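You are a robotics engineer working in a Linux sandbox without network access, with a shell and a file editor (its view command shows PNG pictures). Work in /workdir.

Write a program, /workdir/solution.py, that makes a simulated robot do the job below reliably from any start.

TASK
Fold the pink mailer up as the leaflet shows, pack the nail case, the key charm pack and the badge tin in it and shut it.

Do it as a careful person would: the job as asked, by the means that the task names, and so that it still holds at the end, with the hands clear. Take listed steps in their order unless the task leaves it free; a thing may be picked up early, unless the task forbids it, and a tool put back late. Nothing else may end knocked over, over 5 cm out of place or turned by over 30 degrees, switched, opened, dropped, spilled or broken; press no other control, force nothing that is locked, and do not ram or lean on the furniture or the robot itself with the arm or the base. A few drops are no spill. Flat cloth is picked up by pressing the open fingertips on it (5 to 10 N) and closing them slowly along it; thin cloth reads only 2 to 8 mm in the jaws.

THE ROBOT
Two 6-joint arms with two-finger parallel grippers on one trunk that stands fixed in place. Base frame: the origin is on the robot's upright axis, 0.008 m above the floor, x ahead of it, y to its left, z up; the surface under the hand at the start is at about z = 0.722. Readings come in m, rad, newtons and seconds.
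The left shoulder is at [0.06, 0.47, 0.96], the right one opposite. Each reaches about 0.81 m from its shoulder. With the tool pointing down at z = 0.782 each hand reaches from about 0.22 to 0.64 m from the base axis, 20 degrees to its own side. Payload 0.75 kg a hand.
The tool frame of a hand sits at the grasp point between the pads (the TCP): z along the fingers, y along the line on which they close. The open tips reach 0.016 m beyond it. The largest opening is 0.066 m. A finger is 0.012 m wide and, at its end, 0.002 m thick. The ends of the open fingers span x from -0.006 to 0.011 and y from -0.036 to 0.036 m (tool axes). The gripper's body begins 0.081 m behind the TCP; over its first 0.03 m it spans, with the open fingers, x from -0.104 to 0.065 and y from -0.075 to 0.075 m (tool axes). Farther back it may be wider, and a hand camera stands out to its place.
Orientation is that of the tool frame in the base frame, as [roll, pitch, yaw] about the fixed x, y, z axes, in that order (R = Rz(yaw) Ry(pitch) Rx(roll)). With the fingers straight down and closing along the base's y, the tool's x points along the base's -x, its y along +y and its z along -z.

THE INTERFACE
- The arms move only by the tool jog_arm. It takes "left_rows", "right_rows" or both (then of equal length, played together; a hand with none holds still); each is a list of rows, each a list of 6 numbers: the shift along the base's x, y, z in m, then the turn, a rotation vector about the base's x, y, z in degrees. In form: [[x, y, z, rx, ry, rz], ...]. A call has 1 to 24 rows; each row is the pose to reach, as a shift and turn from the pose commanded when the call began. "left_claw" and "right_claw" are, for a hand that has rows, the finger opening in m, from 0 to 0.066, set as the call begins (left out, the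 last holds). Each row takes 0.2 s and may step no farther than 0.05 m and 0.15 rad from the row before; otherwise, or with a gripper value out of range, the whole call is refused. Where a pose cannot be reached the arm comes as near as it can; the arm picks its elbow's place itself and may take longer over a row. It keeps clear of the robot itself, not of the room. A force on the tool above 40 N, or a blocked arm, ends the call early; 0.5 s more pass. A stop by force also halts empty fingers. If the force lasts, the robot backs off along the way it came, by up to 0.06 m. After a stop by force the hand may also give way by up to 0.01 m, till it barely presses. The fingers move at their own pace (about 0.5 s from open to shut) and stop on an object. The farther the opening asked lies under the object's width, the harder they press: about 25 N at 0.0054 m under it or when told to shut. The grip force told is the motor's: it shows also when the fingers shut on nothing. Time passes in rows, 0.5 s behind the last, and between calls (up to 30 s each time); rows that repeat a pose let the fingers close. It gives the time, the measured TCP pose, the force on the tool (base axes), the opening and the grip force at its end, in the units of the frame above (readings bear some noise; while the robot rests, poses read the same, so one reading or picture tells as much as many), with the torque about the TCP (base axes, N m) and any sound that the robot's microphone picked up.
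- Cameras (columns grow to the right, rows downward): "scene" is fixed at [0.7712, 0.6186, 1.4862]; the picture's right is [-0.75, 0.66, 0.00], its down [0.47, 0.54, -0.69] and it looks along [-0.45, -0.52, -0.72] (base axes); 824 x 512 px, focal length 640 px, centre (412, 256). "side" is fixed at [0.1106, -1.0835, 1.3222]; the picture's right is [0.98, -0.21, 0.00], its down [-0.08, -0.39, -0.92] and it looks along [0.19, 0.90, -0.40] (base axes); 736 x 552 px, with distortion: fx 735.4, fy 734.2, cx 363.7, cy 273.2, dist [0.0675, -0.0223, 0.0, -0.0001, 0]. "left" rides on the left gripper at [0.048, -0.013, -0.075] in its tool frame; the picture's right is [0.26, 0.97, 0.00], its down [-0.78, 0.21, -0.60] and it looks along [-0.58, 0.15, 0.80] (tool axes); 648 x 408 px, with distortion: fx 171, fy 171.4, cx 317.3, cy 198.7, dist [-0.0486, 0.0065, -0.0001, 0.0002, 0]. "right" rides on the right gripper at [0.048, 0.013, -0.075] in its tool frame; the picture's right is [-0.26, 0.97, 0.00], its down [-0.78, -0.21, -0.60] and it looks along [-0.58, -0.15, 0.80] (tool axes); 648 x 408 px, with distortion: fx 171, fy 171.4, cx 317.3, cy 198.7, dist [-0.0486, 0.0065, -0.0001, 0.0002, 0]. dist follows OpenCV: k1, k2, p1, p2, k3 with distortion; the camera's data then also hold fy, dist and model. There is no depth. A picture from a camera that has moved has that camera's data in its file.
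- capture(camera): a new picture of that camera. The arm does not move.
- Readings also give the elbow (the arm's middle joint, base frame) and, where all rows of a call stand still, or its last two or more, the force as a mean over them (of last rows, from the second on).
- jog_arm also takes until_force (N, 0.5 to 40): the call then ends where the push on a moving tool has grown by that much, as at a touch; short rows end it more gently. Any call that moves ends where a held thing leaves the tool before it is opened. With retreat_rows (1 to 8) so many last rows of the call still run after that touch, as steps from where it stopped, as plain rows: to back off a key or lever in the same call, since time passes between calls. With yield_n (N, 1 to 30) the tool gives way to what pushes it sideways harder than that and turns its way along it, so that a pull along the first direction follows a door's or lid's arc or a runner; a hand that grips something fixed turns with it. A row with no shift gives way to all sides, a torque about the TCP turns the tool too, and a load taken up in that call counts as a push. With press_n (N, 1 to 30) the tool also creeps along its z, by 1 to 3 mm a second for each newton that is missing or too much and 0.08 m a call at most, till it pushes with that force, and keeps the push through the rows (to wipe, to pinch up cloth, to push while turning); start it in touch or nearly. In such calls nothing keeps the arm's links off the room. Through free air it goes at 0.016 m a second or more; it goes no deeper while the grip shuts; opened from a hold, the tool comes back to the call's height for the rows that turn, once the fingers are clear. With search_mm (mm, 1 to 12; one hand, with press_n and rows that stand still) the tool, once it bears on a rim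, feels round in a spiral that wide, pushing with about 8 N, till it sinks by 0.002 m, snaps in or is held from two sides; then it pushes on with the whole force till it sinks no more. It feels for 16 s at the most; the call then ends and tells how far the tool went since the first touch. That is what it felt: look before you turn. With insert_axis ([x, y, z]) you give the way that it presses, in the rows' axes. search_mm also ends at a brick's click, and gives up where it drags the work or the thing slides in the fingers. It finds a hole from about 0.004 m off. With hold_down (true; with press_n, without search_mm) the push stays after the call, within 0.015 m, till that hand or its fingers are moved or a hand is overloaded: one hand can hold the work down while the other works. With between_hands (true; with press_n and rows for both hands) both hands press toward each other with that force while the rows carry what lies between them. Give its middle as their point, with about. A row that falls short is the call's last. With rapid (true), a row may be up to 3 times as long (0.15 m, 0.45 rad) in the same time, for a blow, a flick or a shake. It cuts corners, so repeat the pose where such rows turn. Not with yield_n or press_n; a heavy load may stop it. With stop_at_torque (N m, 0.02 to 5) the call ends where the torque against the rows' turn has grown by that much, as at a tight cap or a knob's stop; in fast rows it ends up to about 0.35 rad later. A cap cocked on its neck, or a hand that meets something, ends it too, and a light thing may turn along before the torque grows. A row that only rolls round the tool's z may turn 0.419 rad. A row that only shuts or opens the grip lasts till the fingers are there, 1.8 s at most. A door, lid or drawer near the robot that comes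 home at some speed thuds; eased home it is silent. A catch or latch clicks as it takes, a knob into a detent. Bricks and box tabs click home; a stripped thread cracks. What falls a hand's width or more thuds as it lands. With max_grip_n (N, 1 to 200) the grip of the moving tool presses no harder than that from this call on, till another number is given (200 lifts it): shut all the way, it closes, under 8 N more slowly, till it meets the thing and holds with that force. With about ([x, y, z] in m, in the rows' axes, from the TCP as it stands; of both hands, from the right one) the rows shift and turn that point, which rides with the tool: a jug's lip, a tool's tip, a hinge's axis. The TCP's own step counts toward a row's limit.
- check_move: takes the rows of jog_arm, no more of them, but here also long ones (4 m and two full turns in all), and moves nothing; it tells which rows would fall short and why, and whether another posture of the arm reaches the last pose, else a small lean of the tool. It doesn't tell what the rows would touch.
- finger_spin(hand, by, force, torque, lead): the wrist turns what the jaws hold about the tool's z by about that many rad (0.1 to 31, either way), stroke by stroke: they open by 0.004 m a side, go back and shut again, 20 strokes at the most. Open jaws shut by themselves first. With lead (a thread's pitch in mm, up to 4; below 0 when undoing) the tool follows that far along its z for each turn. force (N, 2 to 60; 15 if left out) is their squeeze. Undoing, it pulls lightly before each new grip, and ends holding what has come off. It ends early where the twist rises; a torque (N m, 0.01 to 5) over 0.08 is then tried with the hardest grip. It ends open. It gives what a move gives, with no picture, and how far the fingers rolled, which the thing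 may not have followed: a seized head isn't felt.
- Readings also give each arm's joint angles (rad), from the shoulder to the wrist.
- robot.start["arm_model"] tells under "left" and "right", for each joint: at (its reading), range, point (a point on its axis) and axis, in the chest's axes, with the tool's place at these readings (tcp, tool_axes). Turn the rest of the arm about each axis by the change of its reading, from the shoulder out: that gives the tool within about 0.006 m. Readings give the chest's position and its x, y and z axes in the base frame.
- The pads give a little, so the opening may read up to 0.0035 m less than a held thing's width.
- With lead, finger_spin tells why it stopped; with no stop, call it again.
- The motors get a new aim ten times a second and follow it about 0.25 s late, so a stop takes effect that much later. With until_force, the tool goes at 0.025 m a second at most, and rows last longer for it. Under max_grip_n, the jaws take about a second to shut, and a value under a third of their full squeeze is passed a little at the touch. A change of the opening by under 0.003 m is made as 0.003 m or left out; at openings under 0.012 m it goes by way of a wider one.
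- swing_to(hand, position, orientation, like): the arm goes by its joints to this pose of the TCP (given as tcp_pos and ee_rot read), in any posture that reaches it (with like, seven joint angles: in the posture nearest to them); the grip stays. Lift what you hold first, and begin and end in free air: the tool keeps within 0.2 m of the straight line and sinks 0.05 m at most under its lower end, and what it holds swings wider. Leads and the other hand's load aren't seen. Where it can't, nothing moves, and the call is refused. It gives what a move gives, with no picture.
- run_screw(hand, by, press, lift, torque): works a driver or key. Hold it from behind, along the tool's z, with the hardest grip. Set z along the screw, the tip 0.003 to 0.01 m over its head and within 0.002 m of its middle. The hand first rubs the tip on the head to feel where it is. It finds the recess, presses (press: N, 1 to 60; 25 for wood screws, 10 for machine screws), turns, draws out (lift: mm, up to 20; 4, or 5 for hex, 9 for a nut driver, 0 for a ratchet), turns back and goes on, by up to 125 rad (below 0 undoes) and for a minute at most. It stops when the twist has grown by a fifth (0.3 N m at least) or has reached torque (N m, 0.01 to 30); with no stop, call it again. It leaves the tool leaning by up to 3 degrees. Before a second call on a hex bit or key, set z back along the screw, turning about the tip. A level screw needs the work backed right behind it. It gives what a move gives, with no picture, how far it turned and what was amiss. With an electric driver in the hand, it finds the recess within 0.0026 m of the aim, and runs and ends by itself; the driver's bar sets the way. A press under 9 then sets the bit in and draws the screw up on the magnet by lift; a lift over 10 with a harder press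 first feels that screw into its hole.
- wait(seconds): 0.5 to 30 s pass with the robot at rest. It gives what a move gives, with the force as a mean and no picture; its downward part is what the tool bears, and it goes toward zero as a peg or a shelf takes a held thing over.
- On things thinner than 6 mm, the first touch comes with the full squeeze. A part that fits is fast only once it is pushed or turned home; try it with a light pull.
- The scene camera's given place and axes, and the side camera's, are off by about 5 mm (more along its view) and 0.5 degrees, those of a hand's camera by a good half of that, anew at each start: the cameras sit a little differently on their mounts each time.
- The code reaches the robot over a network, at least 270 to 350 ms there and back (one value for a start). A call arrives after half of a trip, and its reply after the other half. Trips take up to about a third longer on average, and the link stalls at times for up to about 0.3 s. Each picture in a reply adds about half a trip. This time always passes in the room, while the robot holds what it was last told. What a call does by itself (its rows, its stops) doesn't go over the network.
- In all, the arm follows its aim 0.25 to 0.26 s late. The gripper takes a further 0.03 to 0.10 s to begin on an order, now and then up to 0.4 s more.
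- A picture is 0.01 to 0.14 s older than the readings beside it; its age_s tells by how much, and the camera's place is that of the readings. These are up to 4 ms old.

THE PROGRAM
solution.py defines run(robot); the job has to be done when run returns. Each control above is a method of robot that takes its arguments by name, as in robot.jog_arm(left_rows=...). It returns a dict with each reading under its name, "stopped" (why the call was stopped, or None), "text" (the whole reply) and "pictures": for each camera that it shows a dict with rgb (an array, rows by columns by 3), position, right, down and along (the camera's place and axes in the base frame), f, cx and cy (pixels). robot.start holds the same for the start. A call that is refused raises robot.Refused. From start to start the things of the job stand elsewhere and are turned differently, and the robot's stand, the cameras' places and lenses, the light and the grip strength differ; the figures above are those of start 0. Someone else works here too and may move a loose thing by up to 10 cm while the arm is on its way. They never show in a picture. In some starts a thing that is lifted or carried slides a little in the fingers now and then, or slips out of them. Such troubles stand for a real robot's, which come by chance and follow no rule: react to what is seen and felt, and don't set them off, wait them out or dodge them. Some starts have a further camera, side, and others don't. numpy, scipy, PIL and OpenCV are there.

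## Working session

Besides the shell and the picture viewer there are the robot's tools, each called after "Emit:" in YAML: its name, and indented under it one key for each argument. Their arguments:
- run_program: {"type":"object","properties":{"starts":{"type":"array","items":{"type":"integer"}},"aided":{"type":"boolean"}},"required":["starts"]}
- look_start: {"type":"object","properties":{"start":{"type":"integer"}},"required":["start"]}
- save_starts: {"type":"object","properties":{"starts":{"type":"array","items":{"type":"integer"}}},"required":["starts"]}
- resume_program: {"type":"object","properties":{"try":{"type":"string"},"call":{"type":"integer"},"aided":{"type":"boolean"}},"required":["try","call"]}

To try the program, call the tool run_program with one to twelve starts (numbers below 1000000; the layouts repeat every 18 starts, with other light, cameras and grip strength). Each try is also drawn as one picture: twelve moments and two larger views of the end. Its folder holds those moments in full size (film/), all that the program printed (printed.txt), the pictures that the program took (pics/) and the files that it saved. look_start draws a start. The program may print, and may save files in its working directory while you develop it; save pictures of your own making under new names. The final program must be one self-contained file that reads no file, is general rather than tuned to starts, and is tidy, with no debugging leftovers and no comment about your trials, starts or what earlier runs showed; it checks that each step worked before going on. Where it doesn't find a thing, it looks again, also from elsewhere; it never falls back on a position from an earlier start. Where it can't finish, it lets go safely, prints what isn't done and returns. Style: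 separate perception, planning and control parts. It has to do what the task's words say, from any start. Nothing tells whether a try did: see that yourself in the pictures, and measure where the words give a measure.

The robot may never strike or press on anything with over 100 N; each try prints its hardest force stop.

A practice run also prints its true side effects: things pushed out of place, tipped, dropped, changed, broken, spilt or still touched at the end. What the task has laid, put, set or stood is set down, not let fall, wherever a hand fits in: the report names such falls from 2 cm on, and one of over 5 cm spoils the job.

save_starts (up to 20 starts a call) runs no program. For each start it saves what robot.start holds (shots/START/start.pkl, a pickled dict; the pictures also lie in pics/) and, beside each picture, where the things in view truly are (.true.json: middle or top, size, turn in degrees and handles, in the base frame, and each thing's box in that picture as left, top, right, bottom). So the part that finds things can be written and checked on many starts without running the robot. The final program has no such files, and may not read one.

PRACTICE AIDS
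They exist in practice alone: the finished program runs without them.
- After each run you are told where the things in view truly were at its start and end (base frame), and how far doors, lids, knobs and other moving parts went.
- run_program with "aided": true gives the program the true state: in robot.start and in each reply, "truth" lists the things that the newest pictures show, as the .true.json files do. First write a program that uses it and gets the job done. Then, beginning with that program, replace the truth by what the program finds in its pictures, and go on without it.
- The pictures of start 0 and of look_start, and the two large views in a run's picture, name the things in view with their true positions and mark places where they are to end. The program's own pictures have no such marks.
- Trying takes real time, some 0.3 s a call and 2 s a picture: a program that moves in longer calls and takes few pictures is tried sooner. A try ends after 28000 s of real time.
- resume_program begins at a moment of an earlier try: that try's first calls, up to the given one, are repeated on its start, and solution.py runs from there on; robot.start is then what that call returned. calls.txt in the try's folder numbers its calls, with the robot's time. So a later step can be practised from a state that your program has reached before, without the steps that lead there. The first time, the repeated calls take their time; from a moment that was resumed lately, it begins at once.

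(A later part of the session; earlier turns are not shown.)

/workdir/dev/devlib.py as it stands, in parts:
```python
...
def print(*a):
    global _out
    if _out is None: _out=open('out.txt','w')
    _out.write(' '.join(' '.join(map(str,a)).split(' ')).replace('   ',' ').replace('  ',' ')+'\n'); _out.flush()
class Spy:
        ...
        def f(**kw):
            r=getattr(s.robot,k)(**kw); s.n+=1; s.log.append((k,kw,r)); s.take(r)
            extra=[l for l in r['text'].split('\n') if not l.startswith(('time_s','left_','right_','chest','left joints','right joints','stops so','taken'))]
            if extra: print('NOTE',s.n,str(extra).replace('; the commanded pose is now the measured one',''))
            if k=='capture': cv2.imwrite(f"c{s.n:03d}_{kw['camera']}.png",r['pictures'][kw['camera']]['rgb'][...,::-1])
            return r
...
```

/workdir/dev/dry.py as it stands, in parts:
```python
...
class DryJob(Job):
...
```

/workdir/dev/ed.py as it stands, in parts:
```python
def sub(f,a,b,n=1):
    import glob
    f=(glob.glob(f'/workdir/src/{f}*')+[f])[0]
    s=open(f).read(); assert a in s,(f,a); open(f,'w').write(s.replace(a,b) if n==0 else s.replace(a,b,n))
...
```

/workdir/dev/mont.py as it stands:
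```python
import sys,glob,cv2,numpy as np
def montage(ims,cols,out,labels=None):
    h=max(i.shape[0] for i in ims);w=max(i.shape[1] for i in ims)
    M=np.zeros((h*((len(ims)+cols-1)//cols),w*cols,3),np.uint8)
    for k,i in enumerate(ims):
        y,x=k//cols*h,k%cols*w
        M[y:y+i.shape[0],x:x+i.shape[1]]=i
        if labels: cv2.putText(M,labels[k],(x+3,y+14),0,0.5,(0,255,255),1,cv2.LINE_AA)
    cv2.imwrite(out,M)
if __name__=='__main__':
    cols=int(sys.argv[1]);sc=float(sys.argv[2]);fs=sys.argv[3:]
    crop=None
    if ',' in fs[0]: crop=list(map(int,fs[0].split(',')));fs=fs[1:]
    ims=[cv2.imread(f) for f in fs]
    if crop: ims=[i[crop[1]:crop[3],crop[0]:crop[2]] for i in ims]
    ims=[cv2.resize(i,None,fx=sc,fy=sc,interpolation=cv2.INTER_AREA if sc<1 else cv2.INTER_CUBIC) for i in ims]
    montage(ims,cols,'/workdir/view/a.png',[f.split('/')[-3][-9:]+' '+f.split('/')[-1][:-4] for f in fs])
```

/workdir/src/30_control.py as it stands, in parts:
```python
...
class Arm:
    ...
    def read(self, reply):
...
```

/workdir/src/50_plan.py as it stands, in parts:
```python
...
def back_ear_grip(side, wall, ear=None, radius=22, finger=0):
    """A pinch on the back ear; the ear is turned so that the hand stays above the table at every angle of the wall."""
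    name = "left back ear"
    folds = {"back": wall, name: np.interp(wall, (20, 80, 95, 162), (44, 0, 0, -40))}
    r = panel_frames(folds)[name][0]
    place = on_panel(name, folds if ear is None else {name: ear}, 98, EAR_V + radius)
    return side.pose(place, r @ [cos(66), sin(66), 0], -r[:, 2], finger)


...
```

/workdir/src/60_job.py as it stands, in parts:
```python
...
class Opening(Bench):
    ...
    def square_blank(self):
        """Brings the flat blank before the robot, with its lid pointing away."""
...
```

```bash
cd /workdir && cat src/40_vision.py
```

```text
# ----------------------------------------------------------------------------
# Perception: cameras, the flat blank's outline, and the arms' calibration on it
# ----------------------------------------------------------------------------

ALIKE_POINTS = 6
PINK_OVER_TABLE = np.array([0.46, 0.17])
Fit = collections.namedtuple("Fit", "merit support agreement frame folds")


class View:
    """A picture with its camera."""

    def __init__(self, picture, name):
        self.name = name
        self.rgb = np.asarray(picture["rgb"], np.uint8)
        self.smooth = cv2.GaussianBlur(self.rgb.astype(np.float32), (0, 0), 0.7)
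        self.place = np.array(picture["position"], float)
        self.axes = Rotation.from_matrix(np.array([picture[k] for k in ("right", "down", "along")]).T).as_matrix()
        self.focal = np.array([picture["f"], picture.get("fy", picture["f"])], float)
        self.centre = np.array([picture["cx"], picture["cy"]], float)
        self.dist = np.array(picture.get("dist", np.zeros(5)), float)

    def ride(self, arm):
        self.q = arm.q
        self.seat = (arm.tool.T @ (self.place - arm.tcp), arm.tool.T @ self.axes)
        self.place, self.axes = self.carried(arm.offset, arm.mount)

    def carried(self, offset, mount):
        tcp, tool = forward(self.name, self.q + offset)
        return tcp + tool @ (self.seat[0] + mount[:3]), tool @ exp_rot(mount[3:]) @ self.seat[1]

    def project(self, points):
        """Pixels of base-frame points; nan outside the lens."""
        d = (points - self.place) @ self.axes
        depth = np.where(np.hypot(d[..., 0], d[..., 1]) < 2.7 * d[..., 2], d[..., 2], np.nan)
        x, y = d[..., 0] / depth, d[..., 1] / depth
        k1, k2, p1, p2, k3 = self.dist
        r = x * x + y * y
        gain = 1 + r * (k1 + r * (k2 + r * k3))
        bent = [x * gain + 2 * p1 * x * y + p2 * (r + 2 * x * x), y * gain + p1 * (r + 2 * y * y) + 2 * p2 * x * y]
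        return np.stack(bent, -1) * self.focal + self.centre

    def rays(self, pixels):
        """Base-frame directions through these pixels."""
        ideal = bent = (np.asarray(pixels, float) - self.centre) / self.focal
        k1, k2, _, _, k3 = self.dist
        for _ in range(8):
            r = np.minimum((ideal ** 2).sum(-1, keepdims=True), 7.3)
            ideal = bent / (1 + r * (k1 + r * (k2 + r * k3)))
        return unit(np.concatenate([ideal, np.ones_like(r)], -1) @ self.axes.T)

    def on_plane(self, pixels, height):
        """Where the rays through these pixels meet a level plane; far away for those that miss it."""
        rays = self.rays(pixels)
        return self.place + rays * (height - self.place[2]) / np.minimum(rays[..., 2:], -1e-3)

    def from_above(self, image, middle, half, cell=1):
        """A picture of this view laid flat on the level plane through middle: rows along x, columns along y."""
        grid = np.mgrid[-half:half + 1, -half:half + 1, :1][..., 0].transpose(1, 2, 0)
        return sample_image(image, self.project(middle + grid * cell * MM))


def sample_image(image, pixels):
    """Values of a float picture at a 2-d array of pixels; nan outside it."""
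    grid = np.nan_to_num(pixels, nan=-99).astype(np.float32)
    return cv2.remap(image, grid, None, cv2.INTER_LINEAR, borderValue=(np.nan,) * 4)


class Frame:
    """Where the mailer lies: the middle of its base, on the table, and its heading in degrees."""

    def __init__(self, origin, heading):
        self.origin = np.array(origin, float)
        self.heading = heading
        self.axes = rz(heading)

    def world(self, local):
        return self.origin + np.asarray(local, float) @ self.axes.T * MM

    def local(self, world):
        return (world - self.origin) @ self.axes / MM

    def pose(self, local, tool=DOWN):
        return self.world(local), self.axes @ tool

    def moved(self, local, turn=0):
        return Frame(self.world(local), self.heading + turn)

    def way_to(self, goal):
        """Frames that lead to the goal in small steps."""
        steps = int(max(abs(goal.heading - self.heading) / 6, np.linalg.norm(self.local(goal.origin)) / 40)) + 1
        return [Frame(self.origin + (goal.origin - self.origin) * share,
                      self.heading + (goal.heading - self.heading) * share) for share in np.arange(1, steps + 1) / steps]

    def distance(self, other):
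        """How far a point 100 mm from the middle may lie from its place in the other frame, in mm."""
        return np.linalg.norm(self.local(other.origin)) + 100 * abs(np.radians(other.heading - self.heading))


def unit(vectors):
    return vectors / np.maximum(np.linalg.norm(vectors, axis=-1, keepdims=True), 1e-12)


def profiles(view, points, tangents, steps):
    """Picture normals of edges at these points, and the picture's values at so many px along them."""
    pixels = view.project(points)
    along = unit(view.project(points + tangents * 1e-4) - pixels)
    across = np.c_[-along[:, 1], along[:, 0]]
    return across, sample_image(view.smooth, pixels[:, None] + across[:, None] * steps[:, None])


def peaks(rows):
    """Index and height of each row's highest value, and how far between samples its true peak lies."""
    rows = np.nan_to_num(rows, nan=-99)
    i, k = np.arange(len(rows)), rows[:, 1:-1].argmax(1) + 1
    bend = np.minimum(rows[i, k - 1] - 2 * rows[i, k] + rows[i, k + 1], -1e-6)
    return k, rows[i, k], 0.5 * np.clip((rows[i, k - 1] - rows[i, k + 1]) / bend, -2, 2)


def rim_offsets(view, frame, folds, reach):
    """Finds the mailer's outline near its expected place.

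    Gives points, picture normals, offsets in px, and how the points move with each crease.
    """
    r, t = frames = stacked_frames(folds)
    eye = frame.local(view.place)
    own = r[RIM_PANELS]
    points = np.einsum("nij,nj->ni", own, RIM_POINTS) + t[RIM_PANELS]
    normals = np.einsum("nij,nj->ni", own, RIM_NORMALS)
    sight = unit(points - eye)
    face = own[:, :, 2] * -np.sign((own[:, :, 2] * sight).sum(1, keepdims=True))
    points += face * CARD / 2 * ((sight * normals).sum(1, keepdims=True) > 0)
    tangents = np.cross(face, normals)
    aside = unit(np.cross(sight, tangents)) / view.focal[0]
    sight = unit(points - eye)
    shown = meets_card(frames, eye, sight - 4 * aside)
    for pixels in (2, 4, 3 + reach / 2):
        shown &= ~meets_card(frames, eye, sight + pixels * aside)
    steps = np.arange(-reach - 3, reach + 3.01, 0.5)
    across, colour = profiles(view, frame.world(points), tangents @ frame.axes.T, steps)
    pink, light = colour[..., 0] - colour[..., 1], colour.max(2)
    k, drop, fraction = peaks(pink[:, 4:-8] - pink[:, 8:-4])
    i = np.arange(len(k))
    good = (drop > 12) & (light[i, k + 12] > 0.4 * light[i, k]) & (pink[i, k + 12] < 0.4 * pink[i, k])
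    good &= shown & (pink[i, k] > 15)
    pivots = np.einsum("pij,pj->pi", r[1:], CREASE_POINTS) + t[1:]
    levers = np.cross(np.einsum("pij,pj->pi", r[1:], CREASE_AXES), points[good, None] - pivots)
    levers = levers * HANGS_ON[RIM_PANELS[good], :, None] @ frame.axes.T * np.radians(MM)
    return frame.world(points[good]), across[good], (steps[k + 6] + fraction / 2)[good], levers


FINGER_EDGES = np.array([[[12.5, 10.2, -4], [8.1, 2.8, 16]], [[8.1, 0, 16], [-1.4, 0, 16]],
                         [[-1.4, 0, 16], [-8.3, 1.85, -4]]])


def finger_offsets(view, width, reach):
    """As rim_offsets, for the open fingertips' dark outline; the view stands in the tool's frame."""
    share = np.linspace(0.12, 0.88, 7)[:, None, None]
    spans = FINGER_EDGES[:, 1] - FINGER_EDGES[:, 0]
    points = (FINGER_EDGES[:, 0] + spans * share).reshape(-1, 3) + [0, width / 2, 0]
    tangents = np.tile(unit(spans), (len(share), 1))
    points, tangents = np.r_[points, points * [1, -1, 1]] * MM, np.r_[tangents, tangents * [-1, 1, -1]]
    steps = np.arange(-reach - 2, reach + 2.01, 0.5)
    across, colour = profiles(view, points, tangents, steps)
    light = colour.mean(2)
    k, rise, fraction = peaks(light[:, 4:] - light[:, :-4])
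    good = rise > 12
    return points[good], across[good], (steps[k + 2] + fraction / 2)[good], np.zeros((good.sum(), 0, 3))


def fit_camera(view, finder, reaches, spread):
    """Moves the view's camera, and the finder's own unknowns, till the finder's edges fit.

    Gives those unknowns, the information matrix and the number of edge points that agree.
    """
    place, axes = view.place, view.axes
    prior = np.diag(1 / np.square(spread))
    state = np.zeros(len(spread))
    for reach in reaches:
        points, across, offsets, levers = finder(reach, state[6:])
        pixels = view.project(points)
        pull = np.nan_to_num([((view.project(points + e) - pixels) * across).sum(1) / 1e-5 for e in np.eye(3) * 1e-5]).T
        slopes = np.c_[-pull, np.cross(pull, points - view.place), np.einsum("ni,nki->nk", pull, levers)]
        step, scale = np.zeros(len(state)), max(0.5, reach / 5)
        for _ in range(6):
            weights = (1 + ((offsets - slopes @ step) / scale) ** 2) ** -1.5 / scale ** 2 / ALIKE_POINTS
            information = slopes.T @ (slopes * weights[:, None])
            step = np.linalg.solve(information + prior, slopes.T @ (weights * offsets) - prior @ state)
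        state = state + step
        view.place, view.axes = place + state[:3], exp_rot(state[3:6]) @ axes
    return state[6:], information + prior * 1e-3, int(np.sum(abs(offsets - slopes @ step) < 0.8))


def fit_camera_to_blank(view, frame):
    """Moves the view's camera to where it stands against the flat blank: (information, support)."""
    seen = Outline(view, frame.origin).climb(frame, {}, (24, 12, 6))[0]
    view.place, view.axes = frame.world(seen.local(view.place)), frame.axes @ seen.axes.T @ view.axes
    spread = np.r_[[0.05] * 3, [0.25] * 3, [0.01] * len(CREASES)]
    _, information, support = fit_camera(view, lambda reach, _: rim_offsets(view, frame, {}, reach),
                                         (24, 20, 16, 12, 9, 7, 5, 4, 3, 3), spread)
    return information[:6, :6], support


def fit_mount(view, width):
    """How a hand's camera sits off its told seat, from its own fingertips: (twist, information, support)."""
    own = copy.copy(view)
    own.place, own.axes = view.seat
    _, information, support = fit_camera(own, lambda reach, _: finger_offsets(own, width, reach),
                                         (16, 12, 8, 5, 3, 2), [0.01] * 3 + [0.012] * 3)
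    return np.r_[own.place - view.seat[0], log_rot(own.axes @ view.seat[1].T)], information, support


def solve_calibration(fits, mounts, frame):
    """Joint offsets and camera seats of both arms, and the blank's frame, from views fitted to it."""
    roots = [np.linalg.cholesky(information / 2).T for _, information in fits]
    spread = np.r_[np.tile(np.r_[np.radians([1.5, 1, 1, 4, 3, 4]), [0.003] * 3, np.radians([0.3] * 3)], 2),
                   0.03, 0.03, 0.02, 0.1]

    def misfits(x):
        turn, out = rot(2, x[27]), []
        for (view, _), root in zip(fits, roots):
            own = x[:12] if view.name == "left" else x[12:24]
            place, axes = view.carried(own[:6], own[6:])
            place = turn.T @ (place - frame.origin - x[24:27]) + frame.origin
            out.append(root @ np.r_[place - view.place, log_rot(turn.T @ axes @ view.axes.T)])
        return np.array(out)

    def seats(x):
        return np.concatenate([np.linalg.cholesky(mounts[hand][1] * 3).T @ (own - mounts[hand][0])
                               for hand, own in zip(HANDS, (x[6:12], x[18:24]))])

    weights, x = np.ones(len(fits)), np.zeros(28)
    for _ in range(4):
        x = least_squares(lambda y: np.r_[(misfits(y) * weights[:, None]).ravel(), seats(y), y / spread], x,
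                          x_scale=spread, method="lm").x
        errors = np.linalg.norm(misfits(x), axis=1)
        weights = 1 / (1 + (errors / max(4.0, 2 * np.median(errors))) ** 2)
    return x[:24].reshape(2, 2, 6), Frame(frame.origin + x[24:27], frame.heading + np.degrees(x[27])), errors


def tint(colour):
    """Redness and blueness against green, which shade leaves much the same."""
    return np.log((colour[..., [0, 2]] + 6) / (colour[..., 1:2] + 6))


class Outline:
    """Rays through a picture that vote for card (1) or against it (-1), but for those that may show an arm or a thing."""

    def __init__(self, view, middle, count=2500):
        height, width = view.rgb.shape[:2]
        pixels = np.mgrid[2:width:3, 2:height:3].reshape(2, -1).T
        rays, colour = view.rays(pixels), view.smooth[pixels[:, 1], pixels[:, 0]]
        off, light = tint(colour) - view.pink, colour.max(1)
        card = (off[:, 0] > np.where(light > 248, -0.27, -0.14)) & (off[:, 0] < 0.36) & (abs(off[:, 1]) < 0.22)
        ahead = (middle[2] - view.place[2]) / np.minimum(rays[:, 2], -1e-3)
        near = np.linalg.norm(view.place + rays * ahead[:, None] - middle, axis=1) < 0.45
        near &= (colour.min(1) < 225) & (card | (sum(likeness(colour, view.table, name) for name in THINGS) < 0.6))
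        lit = np.flatnonzero(near & (light > np.where(card, 0.33, 0.42) * np.percentile(light, 85)))
        chosen = np.random.default_rng(0).permutation(lit)[:count]
        self.eye, self.rays, self.votes = view.place, rays[chosen], np.where(card[chosen], 1, -1)

    def covered(self, frame, frames):
        return meets_card(frames, frame.local(self.eye), self.rays @ frame.axes)

    def score(self, frame, frames):
        return int(self.votes[self.covered(frame, frames)].sum())

    def agreement(self, frame, folds):
        votes = self.votes[self.covered(frame, stacked_frames(folds))]
        return np.sum(votes > 0) / (len(votes) + 5)

    def climb(self, frame, folds, steps):
        """Shifts and turns the frame, by steps of so many mm, as long as the outline fits better."""
        frames = stacked_frames(folds)
        best = self.score(frame, frames)
        ways = [np.array(way) - 1 for way in np.ndindex(3, 3, 3) if 0 < np.abs(np.array(way) - 1).sum() < 3]
        for step in steps:
            for _ in range(8):
                before = best
                for way in ways:
                    other = Frame(frame.world([*way[:2] * step, 0]), frame.heading + way[2] * step / 2.2)
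                    score = self.score(other, frames)
                    if score > best + 2:
                        frame, best = other, score
                if best == before:
                    break
        return frame, best

    def sweep(self, frame, folds, name, span):
        """The angle within the span at which a flap fits best."""
        angles = np.arange(span[0], span[1] + 1, 4.0)
        scores = [self.score(frame, stacked_frames({**folds, name: a})) for a in angles]
        return angles[np.argmax(scores - abs(angles - folds.get(name, 0)) * 0.05)]


def fit_mailer(view, frame, folds, spans, pivot, guesses, searches):
    """The mailer's frame and folds as one picture shows them, truest at the pivot.

    The creases named in spans may stand anywhere within them, the others about as the folds say.
    """
    outline = Outline(view, frame.origin)
    spread = np.r_[[0.01] * 3, 0.008, 0.008, 0.1,
                   [12 if name in spans else 3 if abs(folds.get(name, 0)) > 3 else 0.7 for name in CREASES]]
    fits = []
    for guess, steps in itertools.product(guesses, searches):
        start, angles = outline.climb(guess, folds, steps)[0], dict(folds)
        for name, span in spans.items():
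            angles[name] = outline.sweep(start, angles, name, span)
        angles = np.array([angles.get(name, 0) for name in CREASES])
        own = copy.copy(view)
        change, _, support = fit_camera(
            own, lambda reach, by: rim_offsets(own, start, dict(zip(CREASES, angles + by)), reach),
            (16, 12, 9, 7, 5, 4, 3, 3), spread)
        turn = view.axes @ own.axes.T
        heading = start.heading + np.degrees(log_rot(turn)[2])
        lever = start.local(own.place + (pivot - view.place) @ turn)
        found = Frame(pivot - rz(heading) @ lever * MM, heading), dict(zip(CREASES, angles + change))
        agreement = outline.agreement(*found)
        fits.append(Fit(support * agreement ** 4, support, agreement, *found))
    return max(fits, key=lambda fit: fit.merit)


def follow_mailer(view, frame, folds, spans):
    """Fits the mailer where it was; unless it clearly is still there, also all round that place."""
    fit = fit_mailer(view, frame, folds, spans, frame.origin, [frame], ((), (24, 12, 6, 3)))
    if fit.merit < 140 or frame.distance(fit.frame) > 25:
        guesses = [frame.moved(rz(way) @ U * 70, turn) for way in range(0, 360, 60) for turn in (-15, 15)]
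        other = fit_mailer(view, frame, folds, spans, frame.origin, guesses, [(24, 12, 6, 3)])
        if other.merit > 1.1 * fit.merit:
            return other
    return fit


def in_work_area(points):
    return (abs(points[..., 0] - 0.45) < 0.32) & (abs(points[..., 1]) < 0.68)


def table_tint(view, height):
    """The tint of the table as this camera renders it."""
    pixels = np.mgrid[2:view.rgb.shape[1]:4, 2:view.rgb.shape[0]:4].reshape(2, -1).T
    colour = view.smooth[pixels[:, 1], pixels[:, 0]][in_work_area(view.on_plane(pixels, height))]
    tints = tint(colour[(colour.max(1) > 70) & (colour.max(1) < 245)])
    tints = tints[tints[:, 0] < np.percentile(tints[:, 0], 10) + 0.12]
    return np.median(tints, axis=0)


def bare_table(view):
    """1 for the pixels that show the table."""
    off = tint(view.smooth) - view.table
    return np.float32((abs(off[..., 0]) < 0.17) & (abs(off[..., 1]) < 0.22) & (view.smooth.max(2) > 60))


def free_radius(view, middle, ignored, radius):
    """A function that tells how far the bare table reaches round a place, in mm; one round patch counts as bare."""
    half, cell = 70, 4
    bare = np.nan_to_num(view.from_above(bare_table(view), middle, half, cell))

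    def cell_of(place):
        return np.int32(np.round((place - middle)[:2] / MM / cell)) + half

    cv2.circle(bare, cell_of(ignored)[::-1].tolist(), int(radius / cell), 1, -1)
    room = cv2.distanceTransform(np.uint8(cv2.medianBlur(bare, 5) > 0.5), cv2.DIST_L2, 3) * cell
    return lambda place: room[tuple(cell_of(place))]


def find_blank(views, height):
    """Roughly where the flat blank lies, from all these views together: (score, frame)."""
    middle, half, cell = np.array([0.4, 0, height]), 140, 5
    plan = 0
    for view in views:
        off = tint(view.smooth) - view.pink
        card = (abs(off[..., 0]) < 0.2) & (abs(off[..., 1]) < 0.16) & (view.smooth.max(2) > 60)
        plan = plan + np.nan_to_num(view.from_above(card - bare_table(view), middle, half, cell))
    plan = np.clip(plan, -1.5, 1.5)
    blank = np.float32(PANEL_MAP.T[::cell, ::cell] < 255)
    reach = MAP_MIDDLE // cell

    def fit(heading):
        body = cv2.warpAffine(blank, cv2.getRotationMatrix2D((reach, reach), heading, 1), blank.shape)
        kernel = 1.6 * body - 0.6 * cv2.dilate(body, np.ones((9, 9)))
        _, score, _, (y, x) = cv2.minMaxLoc(cv2.matchTemplate(plan, kernel / body.sum(), cv2.TM_CCORR))
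        return score, Frame(middle + np.array([x + reach - half, y + reach - half, 0]) * cell * MM, heading)

    return max(map(fit, range(-180, 180, 3)), key=lambda found: found[0])


def card_tint(view, frame):
    """The tint of the flat blank as this camera renders it."""
    cells = np.argwhere(cv2.erode(np.uint8(PANEL_MAP.T < 255), np.ones((31, 31))))[::40] - MAP_MIDDLE
    colour = sample_image(view.smooth, view.project(frame.world(np.c_[cells, np.full(len(cells), CARD)]))[None])[0]
    tints = tint(colour[(colour.max(1) > 70) & (colour.max(1) < 250)])
    tints = tints[np.linalg.norm(tints - view.pink, axis=1) < 0.2]
    return np.median(tints, axis=0) if len(tints) > 100 else view.pink


def ramp(values, none, full):
    return np.clip((values - none) / (full - none), 0, 1)


def likeness(colour, table, name):
    """How much each pixel looks like a thing, from 0 to 1, given the table's tint."""
    red, blue = np.moveaxis(tint(colour) - table, -1, 0)
    if name == "nail case":
        like = ramp(red, -0.06, -0.3) * ramp(blue, -0.3, -0.1)
    elif name == "key charm pack":
        like = ramp(blue, -0.2, -0.65) * ramp(red + 0.45 * blue, 0.25, 0.1)
    else:
        like = ramp(blue - 0.35 * red, 0.1, 0.36) * ramp(red, 0.02, 0.15)
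    return np.float32(like * ramp(colour.max(-1), 25, 50))


def thing_outline(name, heading):
    length, width, _ = THINGS[name]
    if length == width:
        return np.c_[cos(np.arange(0, 360, 10)), sin(np.arange(0, 360, 10))] * width / 2
    return np.array([(1, 1), (-1, 1), (-1, -1), (1, -1)]) * (length / 2, width / 2) @ rz(heading)[:2, :2].T


def match_thing(view, like, name, middle):
    """The best fit of a thing's outline with its top near this point: (score, frame at the middle of its foot)."""
    height, half, play = THINGS[name][2], 75, 36
    plan = np.nan_to_num(view.from_above(like, middle, half + play))
    eye = (view.place - middle) / MM

    def fit(heading):
        top = thing_outline(name, heading)
        hull = cv2.convexHull(np.int32((np.r_[top, top + (eye[:2] - top) * height / (eye[2] + height)] + half) * 16))
        body = cv2.fillConvexPoly(np.zeros((2 * half + 1,) * 2, np.float32), hull, 1, shift=4).T
        edge = body - cv2.GaussianBlur(body, (0, 0), 3.5)
        kernel = edge / np.maximum(edge, 0).sum() + 0.2 * body / body.sum()
        _, score, _, (y, x) = cv2.minMaxLoc(cv2.matchTemplate(plan, kernel, cv2.TM_CCORR))
        return score, Frame(middle + np.array([x - play, y - play, -height]) * MM, heading)

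    if THINGS[name][0] == THINGS[name][1]:
        return fit(0)
    rough = max(range(0, 180, 6), key=lambda heading: fit(heading)[0])
    return max(map(fit, range(rough - 3, rough + 4)), key=lambda found: found[0])


def find_thing(view, name, floor):
    """Where a thing lies that has its foot at this height: (score, frame)."""
    length, width, height = THINGS[name]
    like = likeness(view.smooth, view.table, name)
    blobs = cv2.morphologyEx(np.uint8(like > 0.6), cv2.MORPH_CLOSE, np.ones((5, 5)))
    spots = []
    for rim in cv2.findContours(blobs, cv2.RETR_EXTERNAL, cv2.CHAIN_APPROX_SIMPLE)[0]:
        hull = view.on_plane(cv2.convexHull(rim)[:, 0], floor + height * MM)
        share = cv2.contourArea(np.float32(hull[:, :2] / MM)) / (length * width)
        if 0.06 < share < 3 and in_work_area(hull.mean(0)):
            spots.append((abs(np.log(share)), *(hull.max(0) + hull.min(0)) / 2))
    fits = [match_thing(view, like, name, np.array(spot[1:])) for spot in sorted(spots)[:4]]
    return max(fits, key=lambda found: found[0], default=(0, None))


def things_in_tray(view, frame):
    """name -> frame, within the tray's frame, of the things that lie in it, on its base or on each other."""
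    found = {}
    for name in THINGS:
        fits = [find_thing(view, name, frame.origin[2] + (CARD + raised) * MM) for raised in (0, 9, 18)]
        score, thing = max(((score * trust, thing) for (score, thing), trust in zip(fits, (1, 0.93, 0.93))),
                           key=lambda fit: fit[0])
        if score > 0.16 and np.all(abs(frame.local(thing.origin)[:2]) < (BASE_U, BASE_V)):
            found[name] = Frame(frame.local(thing.origin) * MM, thing.heading - frame.heading)
    return found
```

```bash
cd /workdir && cat dev/devlib.py dev/e20.py dev/dry.py dev/s dev/o dev/ll.py
```

```text
# ---------------- development aids ----------------
import sys, pickle, os, traceback
np.set_printoptions(precision=1,suppress=True,linewidth=170)
_out=None
def print(*a):
    global _out
    if _out is None: _out=open('out.txt','w')
    _out.write(' '.join(' '.join(map(str,a)).split(' ')).replace('   ',' ').replace('  ',' ')+'\n'); _out.flush()
class Spy:
    def __init__(s,robot):
        s.robot=robot; s.start=robot.start; s.Refused=robot.Refused; s.log=[('start',{},robot.start)]; s.T={}; s.n=0; s.take(robot.start)
    def take(s,r):
        s.fresh={t['name']:t for t in r.get('truth',[])}; s.T.update(s.fresh)
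    def __getattr__(s,k):
        def f(**kw):
            r=getattr(s.robot,k)(**kw); s.n+=1; s.log.append((k,kw,r)); s.take(r)
            extra=[l for l in r['text'].split('\n') if not l.startswith(('time_s','left_','right_','chest','left joints','right joints','stops so','taken'))]
            if extra: print('NOTE',s.n,str(extra).replace('; the commanded pose is now the measured one',''))
            if k=='capture': cv2.imwrite(f"c{s.n:03d}_{kw['camera']}.png",r['pictures'][kw['camera']]['rgb'][...,::-1])
            return r
        return f
    def save(s): pickle.dump(s.log,open('log.pkl','wb'))
    def frame(s):
        m=s.T['pink mailer']; return Frame(np.r_[m['centre'][:2],m['foot_top_z'][0]],m['yaw']+90)
    def angles(s):
        m=s.T.get('pink mailer',{})
        return f"{m.get('centre')} y{m.get('yaw',0)+90} t{m.get('tilt')} "+' '.join(''.join(w[0] for w in n.split()[2:])+('=' if n in s.fresh else '~')+f"{t['now']:.0f}" for n,t in sorted(s.T.items()) if 'now' in t and abs(t['now'])>0.5)
def checkpoint(spy,rig,tag,**k):
    st=dict(arms={h:dict(vars(a)) for h,a in rig.arms.items()},T=spy.T,n=spy.n,**k)
    pickle.dump(st,open(f'ck_{tag}.pkl','wb'))
def restore(spy,rig):
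    import base64
    st=pickle.loads(base64.b64decode(STATE))
    for h in HANDS: vars(rig[h]).update({'adrift':False,**st['arms'][h]})
    spy.T=st['T']; spy.n=st['n']
    return st
def run(robot):
    spy=Spy(robot)
    try: main(spy)
    except Exception as e: print('EXC',repr(e),*[f'{x.name}:{x.lineno}' for x in traceback.extract_tb(e.__traceback__)][3:],'call',spy.n)
    finally: spy.save()
class DJ(Job):
    """job with truth for places; logs at marks"""
    quiet=('pry ','load');skip=();fit=None;cams=('scene',);old={}
    def state(s,full=False):
        if full: s.old={}
        spy=s.rig.robot;m=spy.T['pink mailer'];now={n:t['now'] for n,t in spy.T.items() if 'now' in t}
        ch=' '.join((''.join(w[0] for w in n.split()[2:]))+f'={a:.0f}' for n,a in sorted(now.items()) if abs(a-s.old.get(n,0))>1.5);s.old={n:a if abs(a-s.old.get(n,0))>1.5 else s.old.get(n,0) for n,a in now.items()}
        return f"({m['centre'][0]*1000:.0f},{m['centre'][1]*1000:.0f},{m['yaw']+90:.0f}{' tilt%d'%m['tilt'] if m['tilt'] else ''}){'' if 'pink mailer' in spy.fresh else '?'} {ch}"
    def mark(s,l):
        spy=s.rig.robot
        if isinstance(l,Fit): s.fit=tuple(l[1:3]);return
        if l.startswith(s.skip): return
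        if l.startswith(s.quiet):
            s.trail=getattr(s,'trail','')+f"{l[4:].replace(' ','')}:{max((b.squeeze,b.width) for b in s.rig.arms.values() if b.push.any())[1]:.0f} ";return
        if getattr(s,'trail',''): print('  ',s.trail);s.trail=''
        for c in s.cams:
            if c in HANDS or c in s.fixed: spy.capture(camera=c)
        print(spy.n,l,f"t{s.rig.reply['time_s']:.0f}",s.state(),'|',*[f"{h[0]} w{a.width:.0f} q{a.squeeze:.0f} F{np.int32(a.force)} e{np.int32(np.round((a.pose[0]-a.aimed[0])*1000))}" for h,a in s.rig.arms.items() if np.linalg.norm(s.frame.local(a.pose[0]))<265])
    def seen(s,tag,r):
        spy=s.rig.robot;T=truefolds(spy.fresh);F=spy.frame();return f"{spy.n} {tag} {r and np.round(r,2).tolist()} d{(s.frame.origin-F.origin)*1000} {s.frame.heading-F.heading:.1f} "+' '.join(f"{''.join(w[0] for w in n.split())}:{s.folds[n]:.0f}/{a:.0f}" for n,a in T.items() if abs(s.folds[n]-a)>6)
    def survey(s,*a,**k):
        if getattr(s,'trail',''): print('PRY',s.trail);s.trail=''
        try: return Job.survey(s,*a,**k)
        finally: print(s.seen('survey '+a[0][0],s.fit),s.state())
    def trim(s,*a,**k):
        try: return Job.trim(s,*a,**k)
        finally: print(s.seen('trim '+a[0][0],s.fit))
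    def let_go(s):
        print('LETGO',s.rig.robot.n,*[f'{x.name}' for x in traceback.extract_tb(sys.exc_info()[2])][1:],s.state());Job.let_go(s)
    def ck(s,tag): checkpoint(s.rig.robot,s.rig,tag,F=(s.frame.origin,s.frame.heading),job={k:v for k,v in vars(s).items() if k not in('rig','frame','skip','packed')},packed={n:(f.origin,f.heading) for n,f in s.packed.items()})
def truefolds(T):
    return {n[12:].replace('lid wing','wing').replace('wall top','top').replace(' wall','').replace(' flap',''):t['now'] for n,t in T.items() if 'now' in t}
def begin(spy,cls=None):
    rig=Rig(spy);j=(cls or DJ)(rig);j.done=0;j.fixed=['scene']
    if 'STATE' in globals():
        st=restore(spy,rig);j.frame=Frame(*st['F']);vars(j).update(st['job']);j.packed={n:Frame(*f) for n,f in st.get('packed',{}).items()}
    return j
def go(j,last=99):
    for i,(name,step,*args) in enumerate(j.steps()):
        if j.done<=i<last:
            if not j.attempt(name,step,*args): print('EXC gave up',name,j.state(full=True));return
            j.done=i+1;print('STEP',i,name,f"t{j.rig.reply['time_s']:.0f}",j.state(full=True),'call',j.rig.robot.n);j.ck(str(i))
            if 'pack' in name: items(j)
def items(j):
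    spy=j.rig.robot;F=spy.frame();seen=j.packed;print('ITEMS',*[f"{n[:4]}{'' if n in spy.fresh else '?'} {np.int32(np.round(F.local(np.array(spy.T[n]['centre']))))} {(spy.T[n]['yaw']-F.heading+45)%90-45:.0f}"+(f" seen {np.int32(np.round(seen[n].origin[:2]*1000))} {(seen[n].heading+45)%90-45:.0f};" if seen.get(n) else ';') for n in THINGS if n in spy.T])
def main(spy):
    j=begin(spy);j.skip=('wall g','tuck g','back ear g','lid 0','lid -','lid 1','lid 2','lid 8','lid 3','lid 4','lid 5','lowered');go(j)
# kinematic dry run: dry((x,y,heading),folds,lambda j:...) -> joint margins
exec(open('/workdir/dev/pre.py').read())
class Dry:
    class Refused(Exception): pass
    def __init__(s):
        s.q={h:inverse(h,np.array([.33,SIDE[h]*.33,.98]),DOWN) for h in HANDS};s.start=s.reply()
    def reply(s):
        r=dict(stopped=None,text='',time_s=0)
        for h,q in s.q.items():
            p,R=forward(h,q);r.update({h+'_joint angles':np.insert(q,2,0),h+'_tcp_pos':p,h+'_ee_rot':Rotation.from_matrix(R).as_euler('xyz'),h+'_grip_width':.066,h+'_finger_force':0,h+'_ft_force':np.zeros(3)})
        return r
    def wait(s,seconds): return s.reply()
    def swing_to(s,hand,position,orientation,like=None):
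        if like: s.q[hand]=np.delete(like,2)*0+inverse(hand,*forward(hand,s.q[hand]),np.sign(like[5]))
        return s.reply()
class DryRig(Rig):
    def play(s,rows,options):
        s.t+=.2*max(map(len,rows.values()))+.85
        for h,own in rows.items():
            s.qs[h]+=[r[0] for r in own];s[h].aim,s[h].lean,s[h].command=own[-1];s[h].slack=False;s.robot.q[h]=own[-1][0]
        s.note(s.robot.reply());return ''
class DryJob(Job):
    def survey(s,h,*a,**k): s.rig.travel({h:s.rest_pose(h)})
    def trim(s,*a,**k): pass
def dry(at,folds,f,z=.722):
    rig=DryRig(Dry());rig.qs={h:[] for h in HANDS};rig.t=0;j=DryJob(rig);j.frame=Frame((*at[:2],z),at[2]);j.folds.update(folds)
    try: f(j)
    except Trouble as e: return str(e)
    out=f't{rig.t:.0f}'
    for h,q in rig.qs.items():
        if q: q=np.degrees(q);out+=f' {h[0]}: sh<{q[:,1].max():.0f} el>{q[:,2].min():.0f} q4<{abs(q[:,3]).max():.0f} wr {abs(q[:,4]).min():.0f}..{abs(q[:,4]).max():.0f} q6<{abs(q[:,5]).max():.0f}'
    return out
_j=Arm.joints
def joints(s,p):
    r=_j(s,p);q=inverse(s.hand,p[0]-p[1]@TIP,p[1],s.bent);joints.last=joints.last[-1:]+[None if q is None else np.int32(np.degrees(q))]
    if r is None: joints.bad=joints.last[-1]
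    return r
Arm.joints=joints;joints.last=[];joints.bad=0
_dry=dry
def dry(at,folds,f,**k):
    def g(j):
        joints.bad=0
        try: f(j)
        except Trouble as e:
            import traceback;raise Trouble(f"{e} bad {joints.bad} last {joints.last} {[x.name+':'+str(x.lineno) for x in traceback.extract_tb(e.__traceback__)][2:]}".replace('array','').replace(', dtype=int32',''))
    return _dry(at,folds,g,**k)
#!/bin/bash
# short summary of the newest run (or run $1)
cd /workdir; n=${1:-$(ls runs | tail -1 | cut -c1-3)}; for d in runs/${n}_*; do echo "== $d: $(grep '^STEP' $d/out.txt | tail -1 | sed -E 's/ (bw|fw|[lr](be|fe|ow|wt|iw))=[0-9-]+//g')"; grep -E '^(EXC|Could|LETGO)' $d/out.txt | sed 's/; the commanded pose is now the measured one//' | cut -c1-200; grep ITEMS $d/out.txt | tail -1 | sed -E 's/ seen [^;]*//g'; done
#!/bin/bash
cd /workdir; n=$(ls runs | tail -1 | cut -c1-3); for d in runs/${n}_*; do echo "== $d"; cat $d/out.txt | cut -c1-${1:-220}; done
# ll.py run_start first last ck [n0]: per call tip place in the checkpoint's frame, force, width, truth changes
exec(open('/workdir/dev/pre.py').read())
d='/workdir/runs/'+sys.argv[1];log=pickle.load(open(d+'/log.pkl','rb'));st=pickle.load(open(sys.argv[4] if '/' in sys.argv[4] else f'{d}/ck_{sys.argv[4]}.pkl','rb'));n0=int(sys.argv[5]) if len(sys.argv)>5 else 0;F=Frame(*st['F']);old={}
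for i,(k,kw,r) in enumerate(log):
    now={''.join(w[0] for w in t['name'].split()[2:]):round(t['now']) for t in r.get('truth',[]) if 'now' in t}
    now.update({t['name'][:4]:tuple(np.int32(np.array(t['centre'])*1000).tolist()) for t in r.get('truth',[]) if t['name'] in('pink mailer',*THINGS)})
    ch=[f'{n}={v}'.replace(' ','') for n,v in sorted(now.items()) if old.get(n)!=v];old.update(now)
    if int(sys.argv[2])<=i+n0<=int(sys.argv[3]):
        o=f'{i+n0}'
        for h in HANDS:
            if h+'_rows' in kw: a=Arm(h,r);a.offset=st['arms'][h]['offset'];o+=f" {h[0]}{np.int32(np.round(F.local(a.pose[0])))} F{np.int32(a.force)} w{a.width:.1f}/{kw.get(h+'_claw',-.001)*1000:.0f} q{a.squeeze:.0f}"
        print(' '.join(o.split()),*ch)
```

```bash
cd /workdir && cat dev/ed.py dev/pre.py && python3 - <<'E'
exec(open('dev/ed.py').read())
sub('50','folds if ear is None else {name: ear}','folds if ear is None else {**folds, name: ear}')
E
cat > /tmp/d1.py <<'E'
exec(open('/workdir/dev/dry.py').read())
def require(c,m): pass
DryJob.feel=lambda s,*a,**k:None
_d=dry
def dry(at,folds,f,z=.722):
    def g(j): j.height=z; f(j)
    return _d(at,folds,g,z=z)
L=[(.271,.04,27),(.37,.096,-17),(.249,-.12,-15),(.429,0,11),(.324,-.076,-16),(.304,-.131,1),(.29,.016,10),(.271,-.224,-5),(.322,.01,2),(.353,.04,-39),(.393,-.059,66),(.329,-.038,-2),(.333,.034,18),(.331,-.068,-27),(.346,-.045,77),(.375,-.093,-35),(.391,-.03,63),(.44,.213,81)]
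if __name__=='__main__':
  for i,at in enumerate(L): print(i,dry(at,{},lambda j:j.square_blank(),z=.715))
E
python3 /tmp/d1.py
```

```text
def sub(f,a,b,n=1):
    import glob
    f=(glob.glob(f'/workdir/src/{f}*')+[f])[0]
    s=open(f).read(); assert a in s,(f,a); open(f,'w').write(s.replace(a,b) if n==0 else s.replace(a,b,n))
def put(f,text,after=None):
    """replace (or add) whole defs, given with their indentation"""
    import re,glob
    f=(glob.glob(f'/workdir/src/{f}*')+[f])[0]
    text=text.strip('\n')+'\n';ind=re.match(' *',text).group()
    s=open(f).read()
    def span(name):
        m=re.search(rf'^{ind}(def|class) {name}\b.*\n((({ind} .*)|)\n)*',s,re.M)
        return m and (m.start(),m.start()+len(m.group().rstrip('\n'))+1)
    for part in re.split(rf'^(?={ind}(?:def|class) )',text,flags=re.M)[1:]:
        name=re.match(r' *\w+ (\w+)',part).group(1);part=part.rstrip('\n')+'\n';sp=span(name);gap='\n' if ind else '\n\n'
        if sp: s=s[:sp[0]]+part+s[sp[1]:]
        else:
            e=span(after)[1] if after else len(s.rstrip('\n'))+1
            s=s[:e]+gap+part+s[e:]
        after=name
    open(f,'w').write(s)
def drop(f,*names):
    import re,glob
    f=(glob.glob(f'/workdir/src/{f}*')+[f])[0];s=open(f).read()
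    for name in names:
        s,n=re.subn(rf'^( *)(def|class) {name}\b.*\n(((\1 .*)|)\n)*','',s,count=1,flags=re.M);assert n,name
    open(f,'w').write(s)
import sys,pickle,glob,json,time,numpy as np
exec(''.join(open(f).read() for f in sorted(glob.glob('/workdir/src/*.py'))))
np.set_printoptions(precision=1,suppress=True,linewidth=170)
sys.path.insert(0,'/workdir/dev')
from mont import montage
def logviews(d,names=HANDS):
    log=pickle.load(open(d+'/log.pkl','rb'));last=log[0][2]
    for i,(k,kw,r) in enumerate(log):
        if k!='capture': last=r;continue
        h=kw['camera']
        if h in names:
            v=View(r['pictures'][h],h);v.n=i;v.truth=r.get('truth')
            if h in HANDS: a=Arm(h,last);v.ride(a);v.width=a.width
            yield v
def draw(v,F,folds,col=(0,255,255),im=None):
    im=v.rgb[...,::-1].copy() if im is None else im;r,t=stacked_frames(folds)
    for p in v.project(F.world(np.einsum('nij,nj->ni',r[RIM_PANELS],RIM_POINTS)+t[RIM_PANELS])):
        if np.isfinite(p).all() and 0<=p[0]<im.shape[1]-1 and 0<=p[1]<im.shape[0]-1: im[int(p[1]+.5),int(p[0]+.5)]=col
    return im
def calviews(d,st,names=HANDS):
    for v in logviews(d,names):
        if v.name in HANDS:
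            a=st['arms'][v.name];v.place,v.axes=v.carried(a['offset'],a['mount']);p,R=forward(v.name,v.q+a['offset']);v.tip=p+R@TIP
        yield v
def short(folds,lim=1.5): return ' '.join((''.join(w[0] for w in n.split()) if ' ' in n else n)+f'={a:.0f}' for n,a in folds.items() if abs(a)>lim)


def runviews(d,kind='survey',n0=0):
    """(step, view, frame, folds, truth) for the logged surveys of a whole run"""
    log=pickle.load(open(d+'/log.pkl','rb'));step=0;want={}
    for l in open(d+'/out.txt'):
        w=l.split()
        if w and w[0]=='STEP': step=int(w[1])+1
        elif len(w)>1 and w[1]==kind: want[int(w[0])]=step
    T={}
    for i,(k,kw,r) in enumerate(log):
        T.update({t['name']:t for t in r.get('truth',[])})
        if k!='capture': last=r
        elif i+n0 in want and want[i+n0]>3:
            st=pickle.load(open(f'{d}/ck_{want[i+n0]-1}.pkl','rb'));h=kw['camera'];a=Arm(h,last);a.offset,a.mount=st['arms'][h]['offset'],st['arms'][h]['mount']
            v=View(r['pictures'][h],h);v.ride(a);v.table,v.pink,v.n,v.tip=st['job']['table'][h],st['job']['pink'][h],i+n0,a.pose[0];m=T['pink mailer'];s3=pickle.load(open(f'{d}/ck_3.pkl','rb'));m3=s3['T']['pink mailer']
            F=Frame(s3['F'][0]+np.r_[np.subtract(m['centre'],m3['centre'])[:2],0],s3['F'][1]+m['yaw']-m3['yaw'])
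            yield want[i+n0],v,F,{n[12:].replace('lid wing','wing').replace('wall top','top').replace(' wall','').replace(' flap',''):t['now'] for n,t in T.items() if 'now' in t},dict(T)
0 t55 l: sh<45 el>88 q4<82 wr 24..73 q6<124 r: sh<41 el>102 q4<78 wr 23..73 q6<116
1 t54 l: sh<47 el>85 q4<79 wr 24..73 q6<120 r: sh<41 el>87 q4<76 wr 24..73 q6<116
2 t58 l: sh<39 el>92 q4<79 wr 24..73 q6<120 r: sh<51 el>76 q4<75 wr 24..73 q6<115
3 t51 l: sh<40 el>95 q4<73 wr 26..73 q6<116 r: sh<51 el>77 q4<71 wr 25..73 q6<111
4 t55 l: sh<39 el>90 q4<79 wr 24..73 q6<120 r: sh<47 el>85 q4<76 wr 24..73 q6<116
5 t26 l: sh<17 el>86 q4<4 wr 70..73 q6<30 r: sh<48 el>82 q4<43 wr 30..73 q6<105
6 t37 l: sh<39 el>109 q4<89 wr 23..73 q6<129 r: sh<38 el>107 q4<77 wr 22..73 q6<114
7 t60 l: sh<38 el>60 q4<76 wr 25..80 q6<118 r: sh<50 el>78 q4<72 wr 25..81 q6<129
8 t3 r: sh<2 el>106 q4<6 wr 66..73 q6<48
9 t38 l: sh<42 el>102 q4<84 wr 23..72 q6<123 r: sh<43 el>100 q4<70 wr 24..73 q6<107
10 t60 l: sh<44 el>91 q4<97 wr 22..73 q6<135 r: sh<47 el>84 q4<84 wr 20..73 q6<118
11 t25 l: sh<7 el>100 q4<6 wr 67..73 q6<45 r: sh<47 el>84 q4<33 wr 35..73 q6<83
12 t37 l: sh<39 el>107 q4<79 wr 26..73 q6<125 r: sh<43 el>97 q4<76 wr 23..73 q6<115
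13 t56 l: sh<40 el>91 q4<81 wr 23..73 q6<122 r: sh<47 el>84 q4<79 wr 23..73 q6<119
14 t42 l: sh<45 el>95 q4<81 wr 20..73 q6<115 r: sh<43 el>98 q4<86 wr 20..72 q6<119
15 t58 l: sh<41 el>77 q4<83 wr 23..76 q6<123 r: sh<45 el>88 q4<82 wr 23..73 q6<121
16 t58 l: sh<43 el>97 q4<96 wr 22..73 q6<134 r: sh<48 el>82 q4<84 wr 20..73 q6<118
17 the right hand cannot reach its work bad None last [([-44,  -1, 109,  -6,  65,  47]), None] ['<lambda>:10', 'square_blank:1497', 'survey:23', 'travel:478']
```

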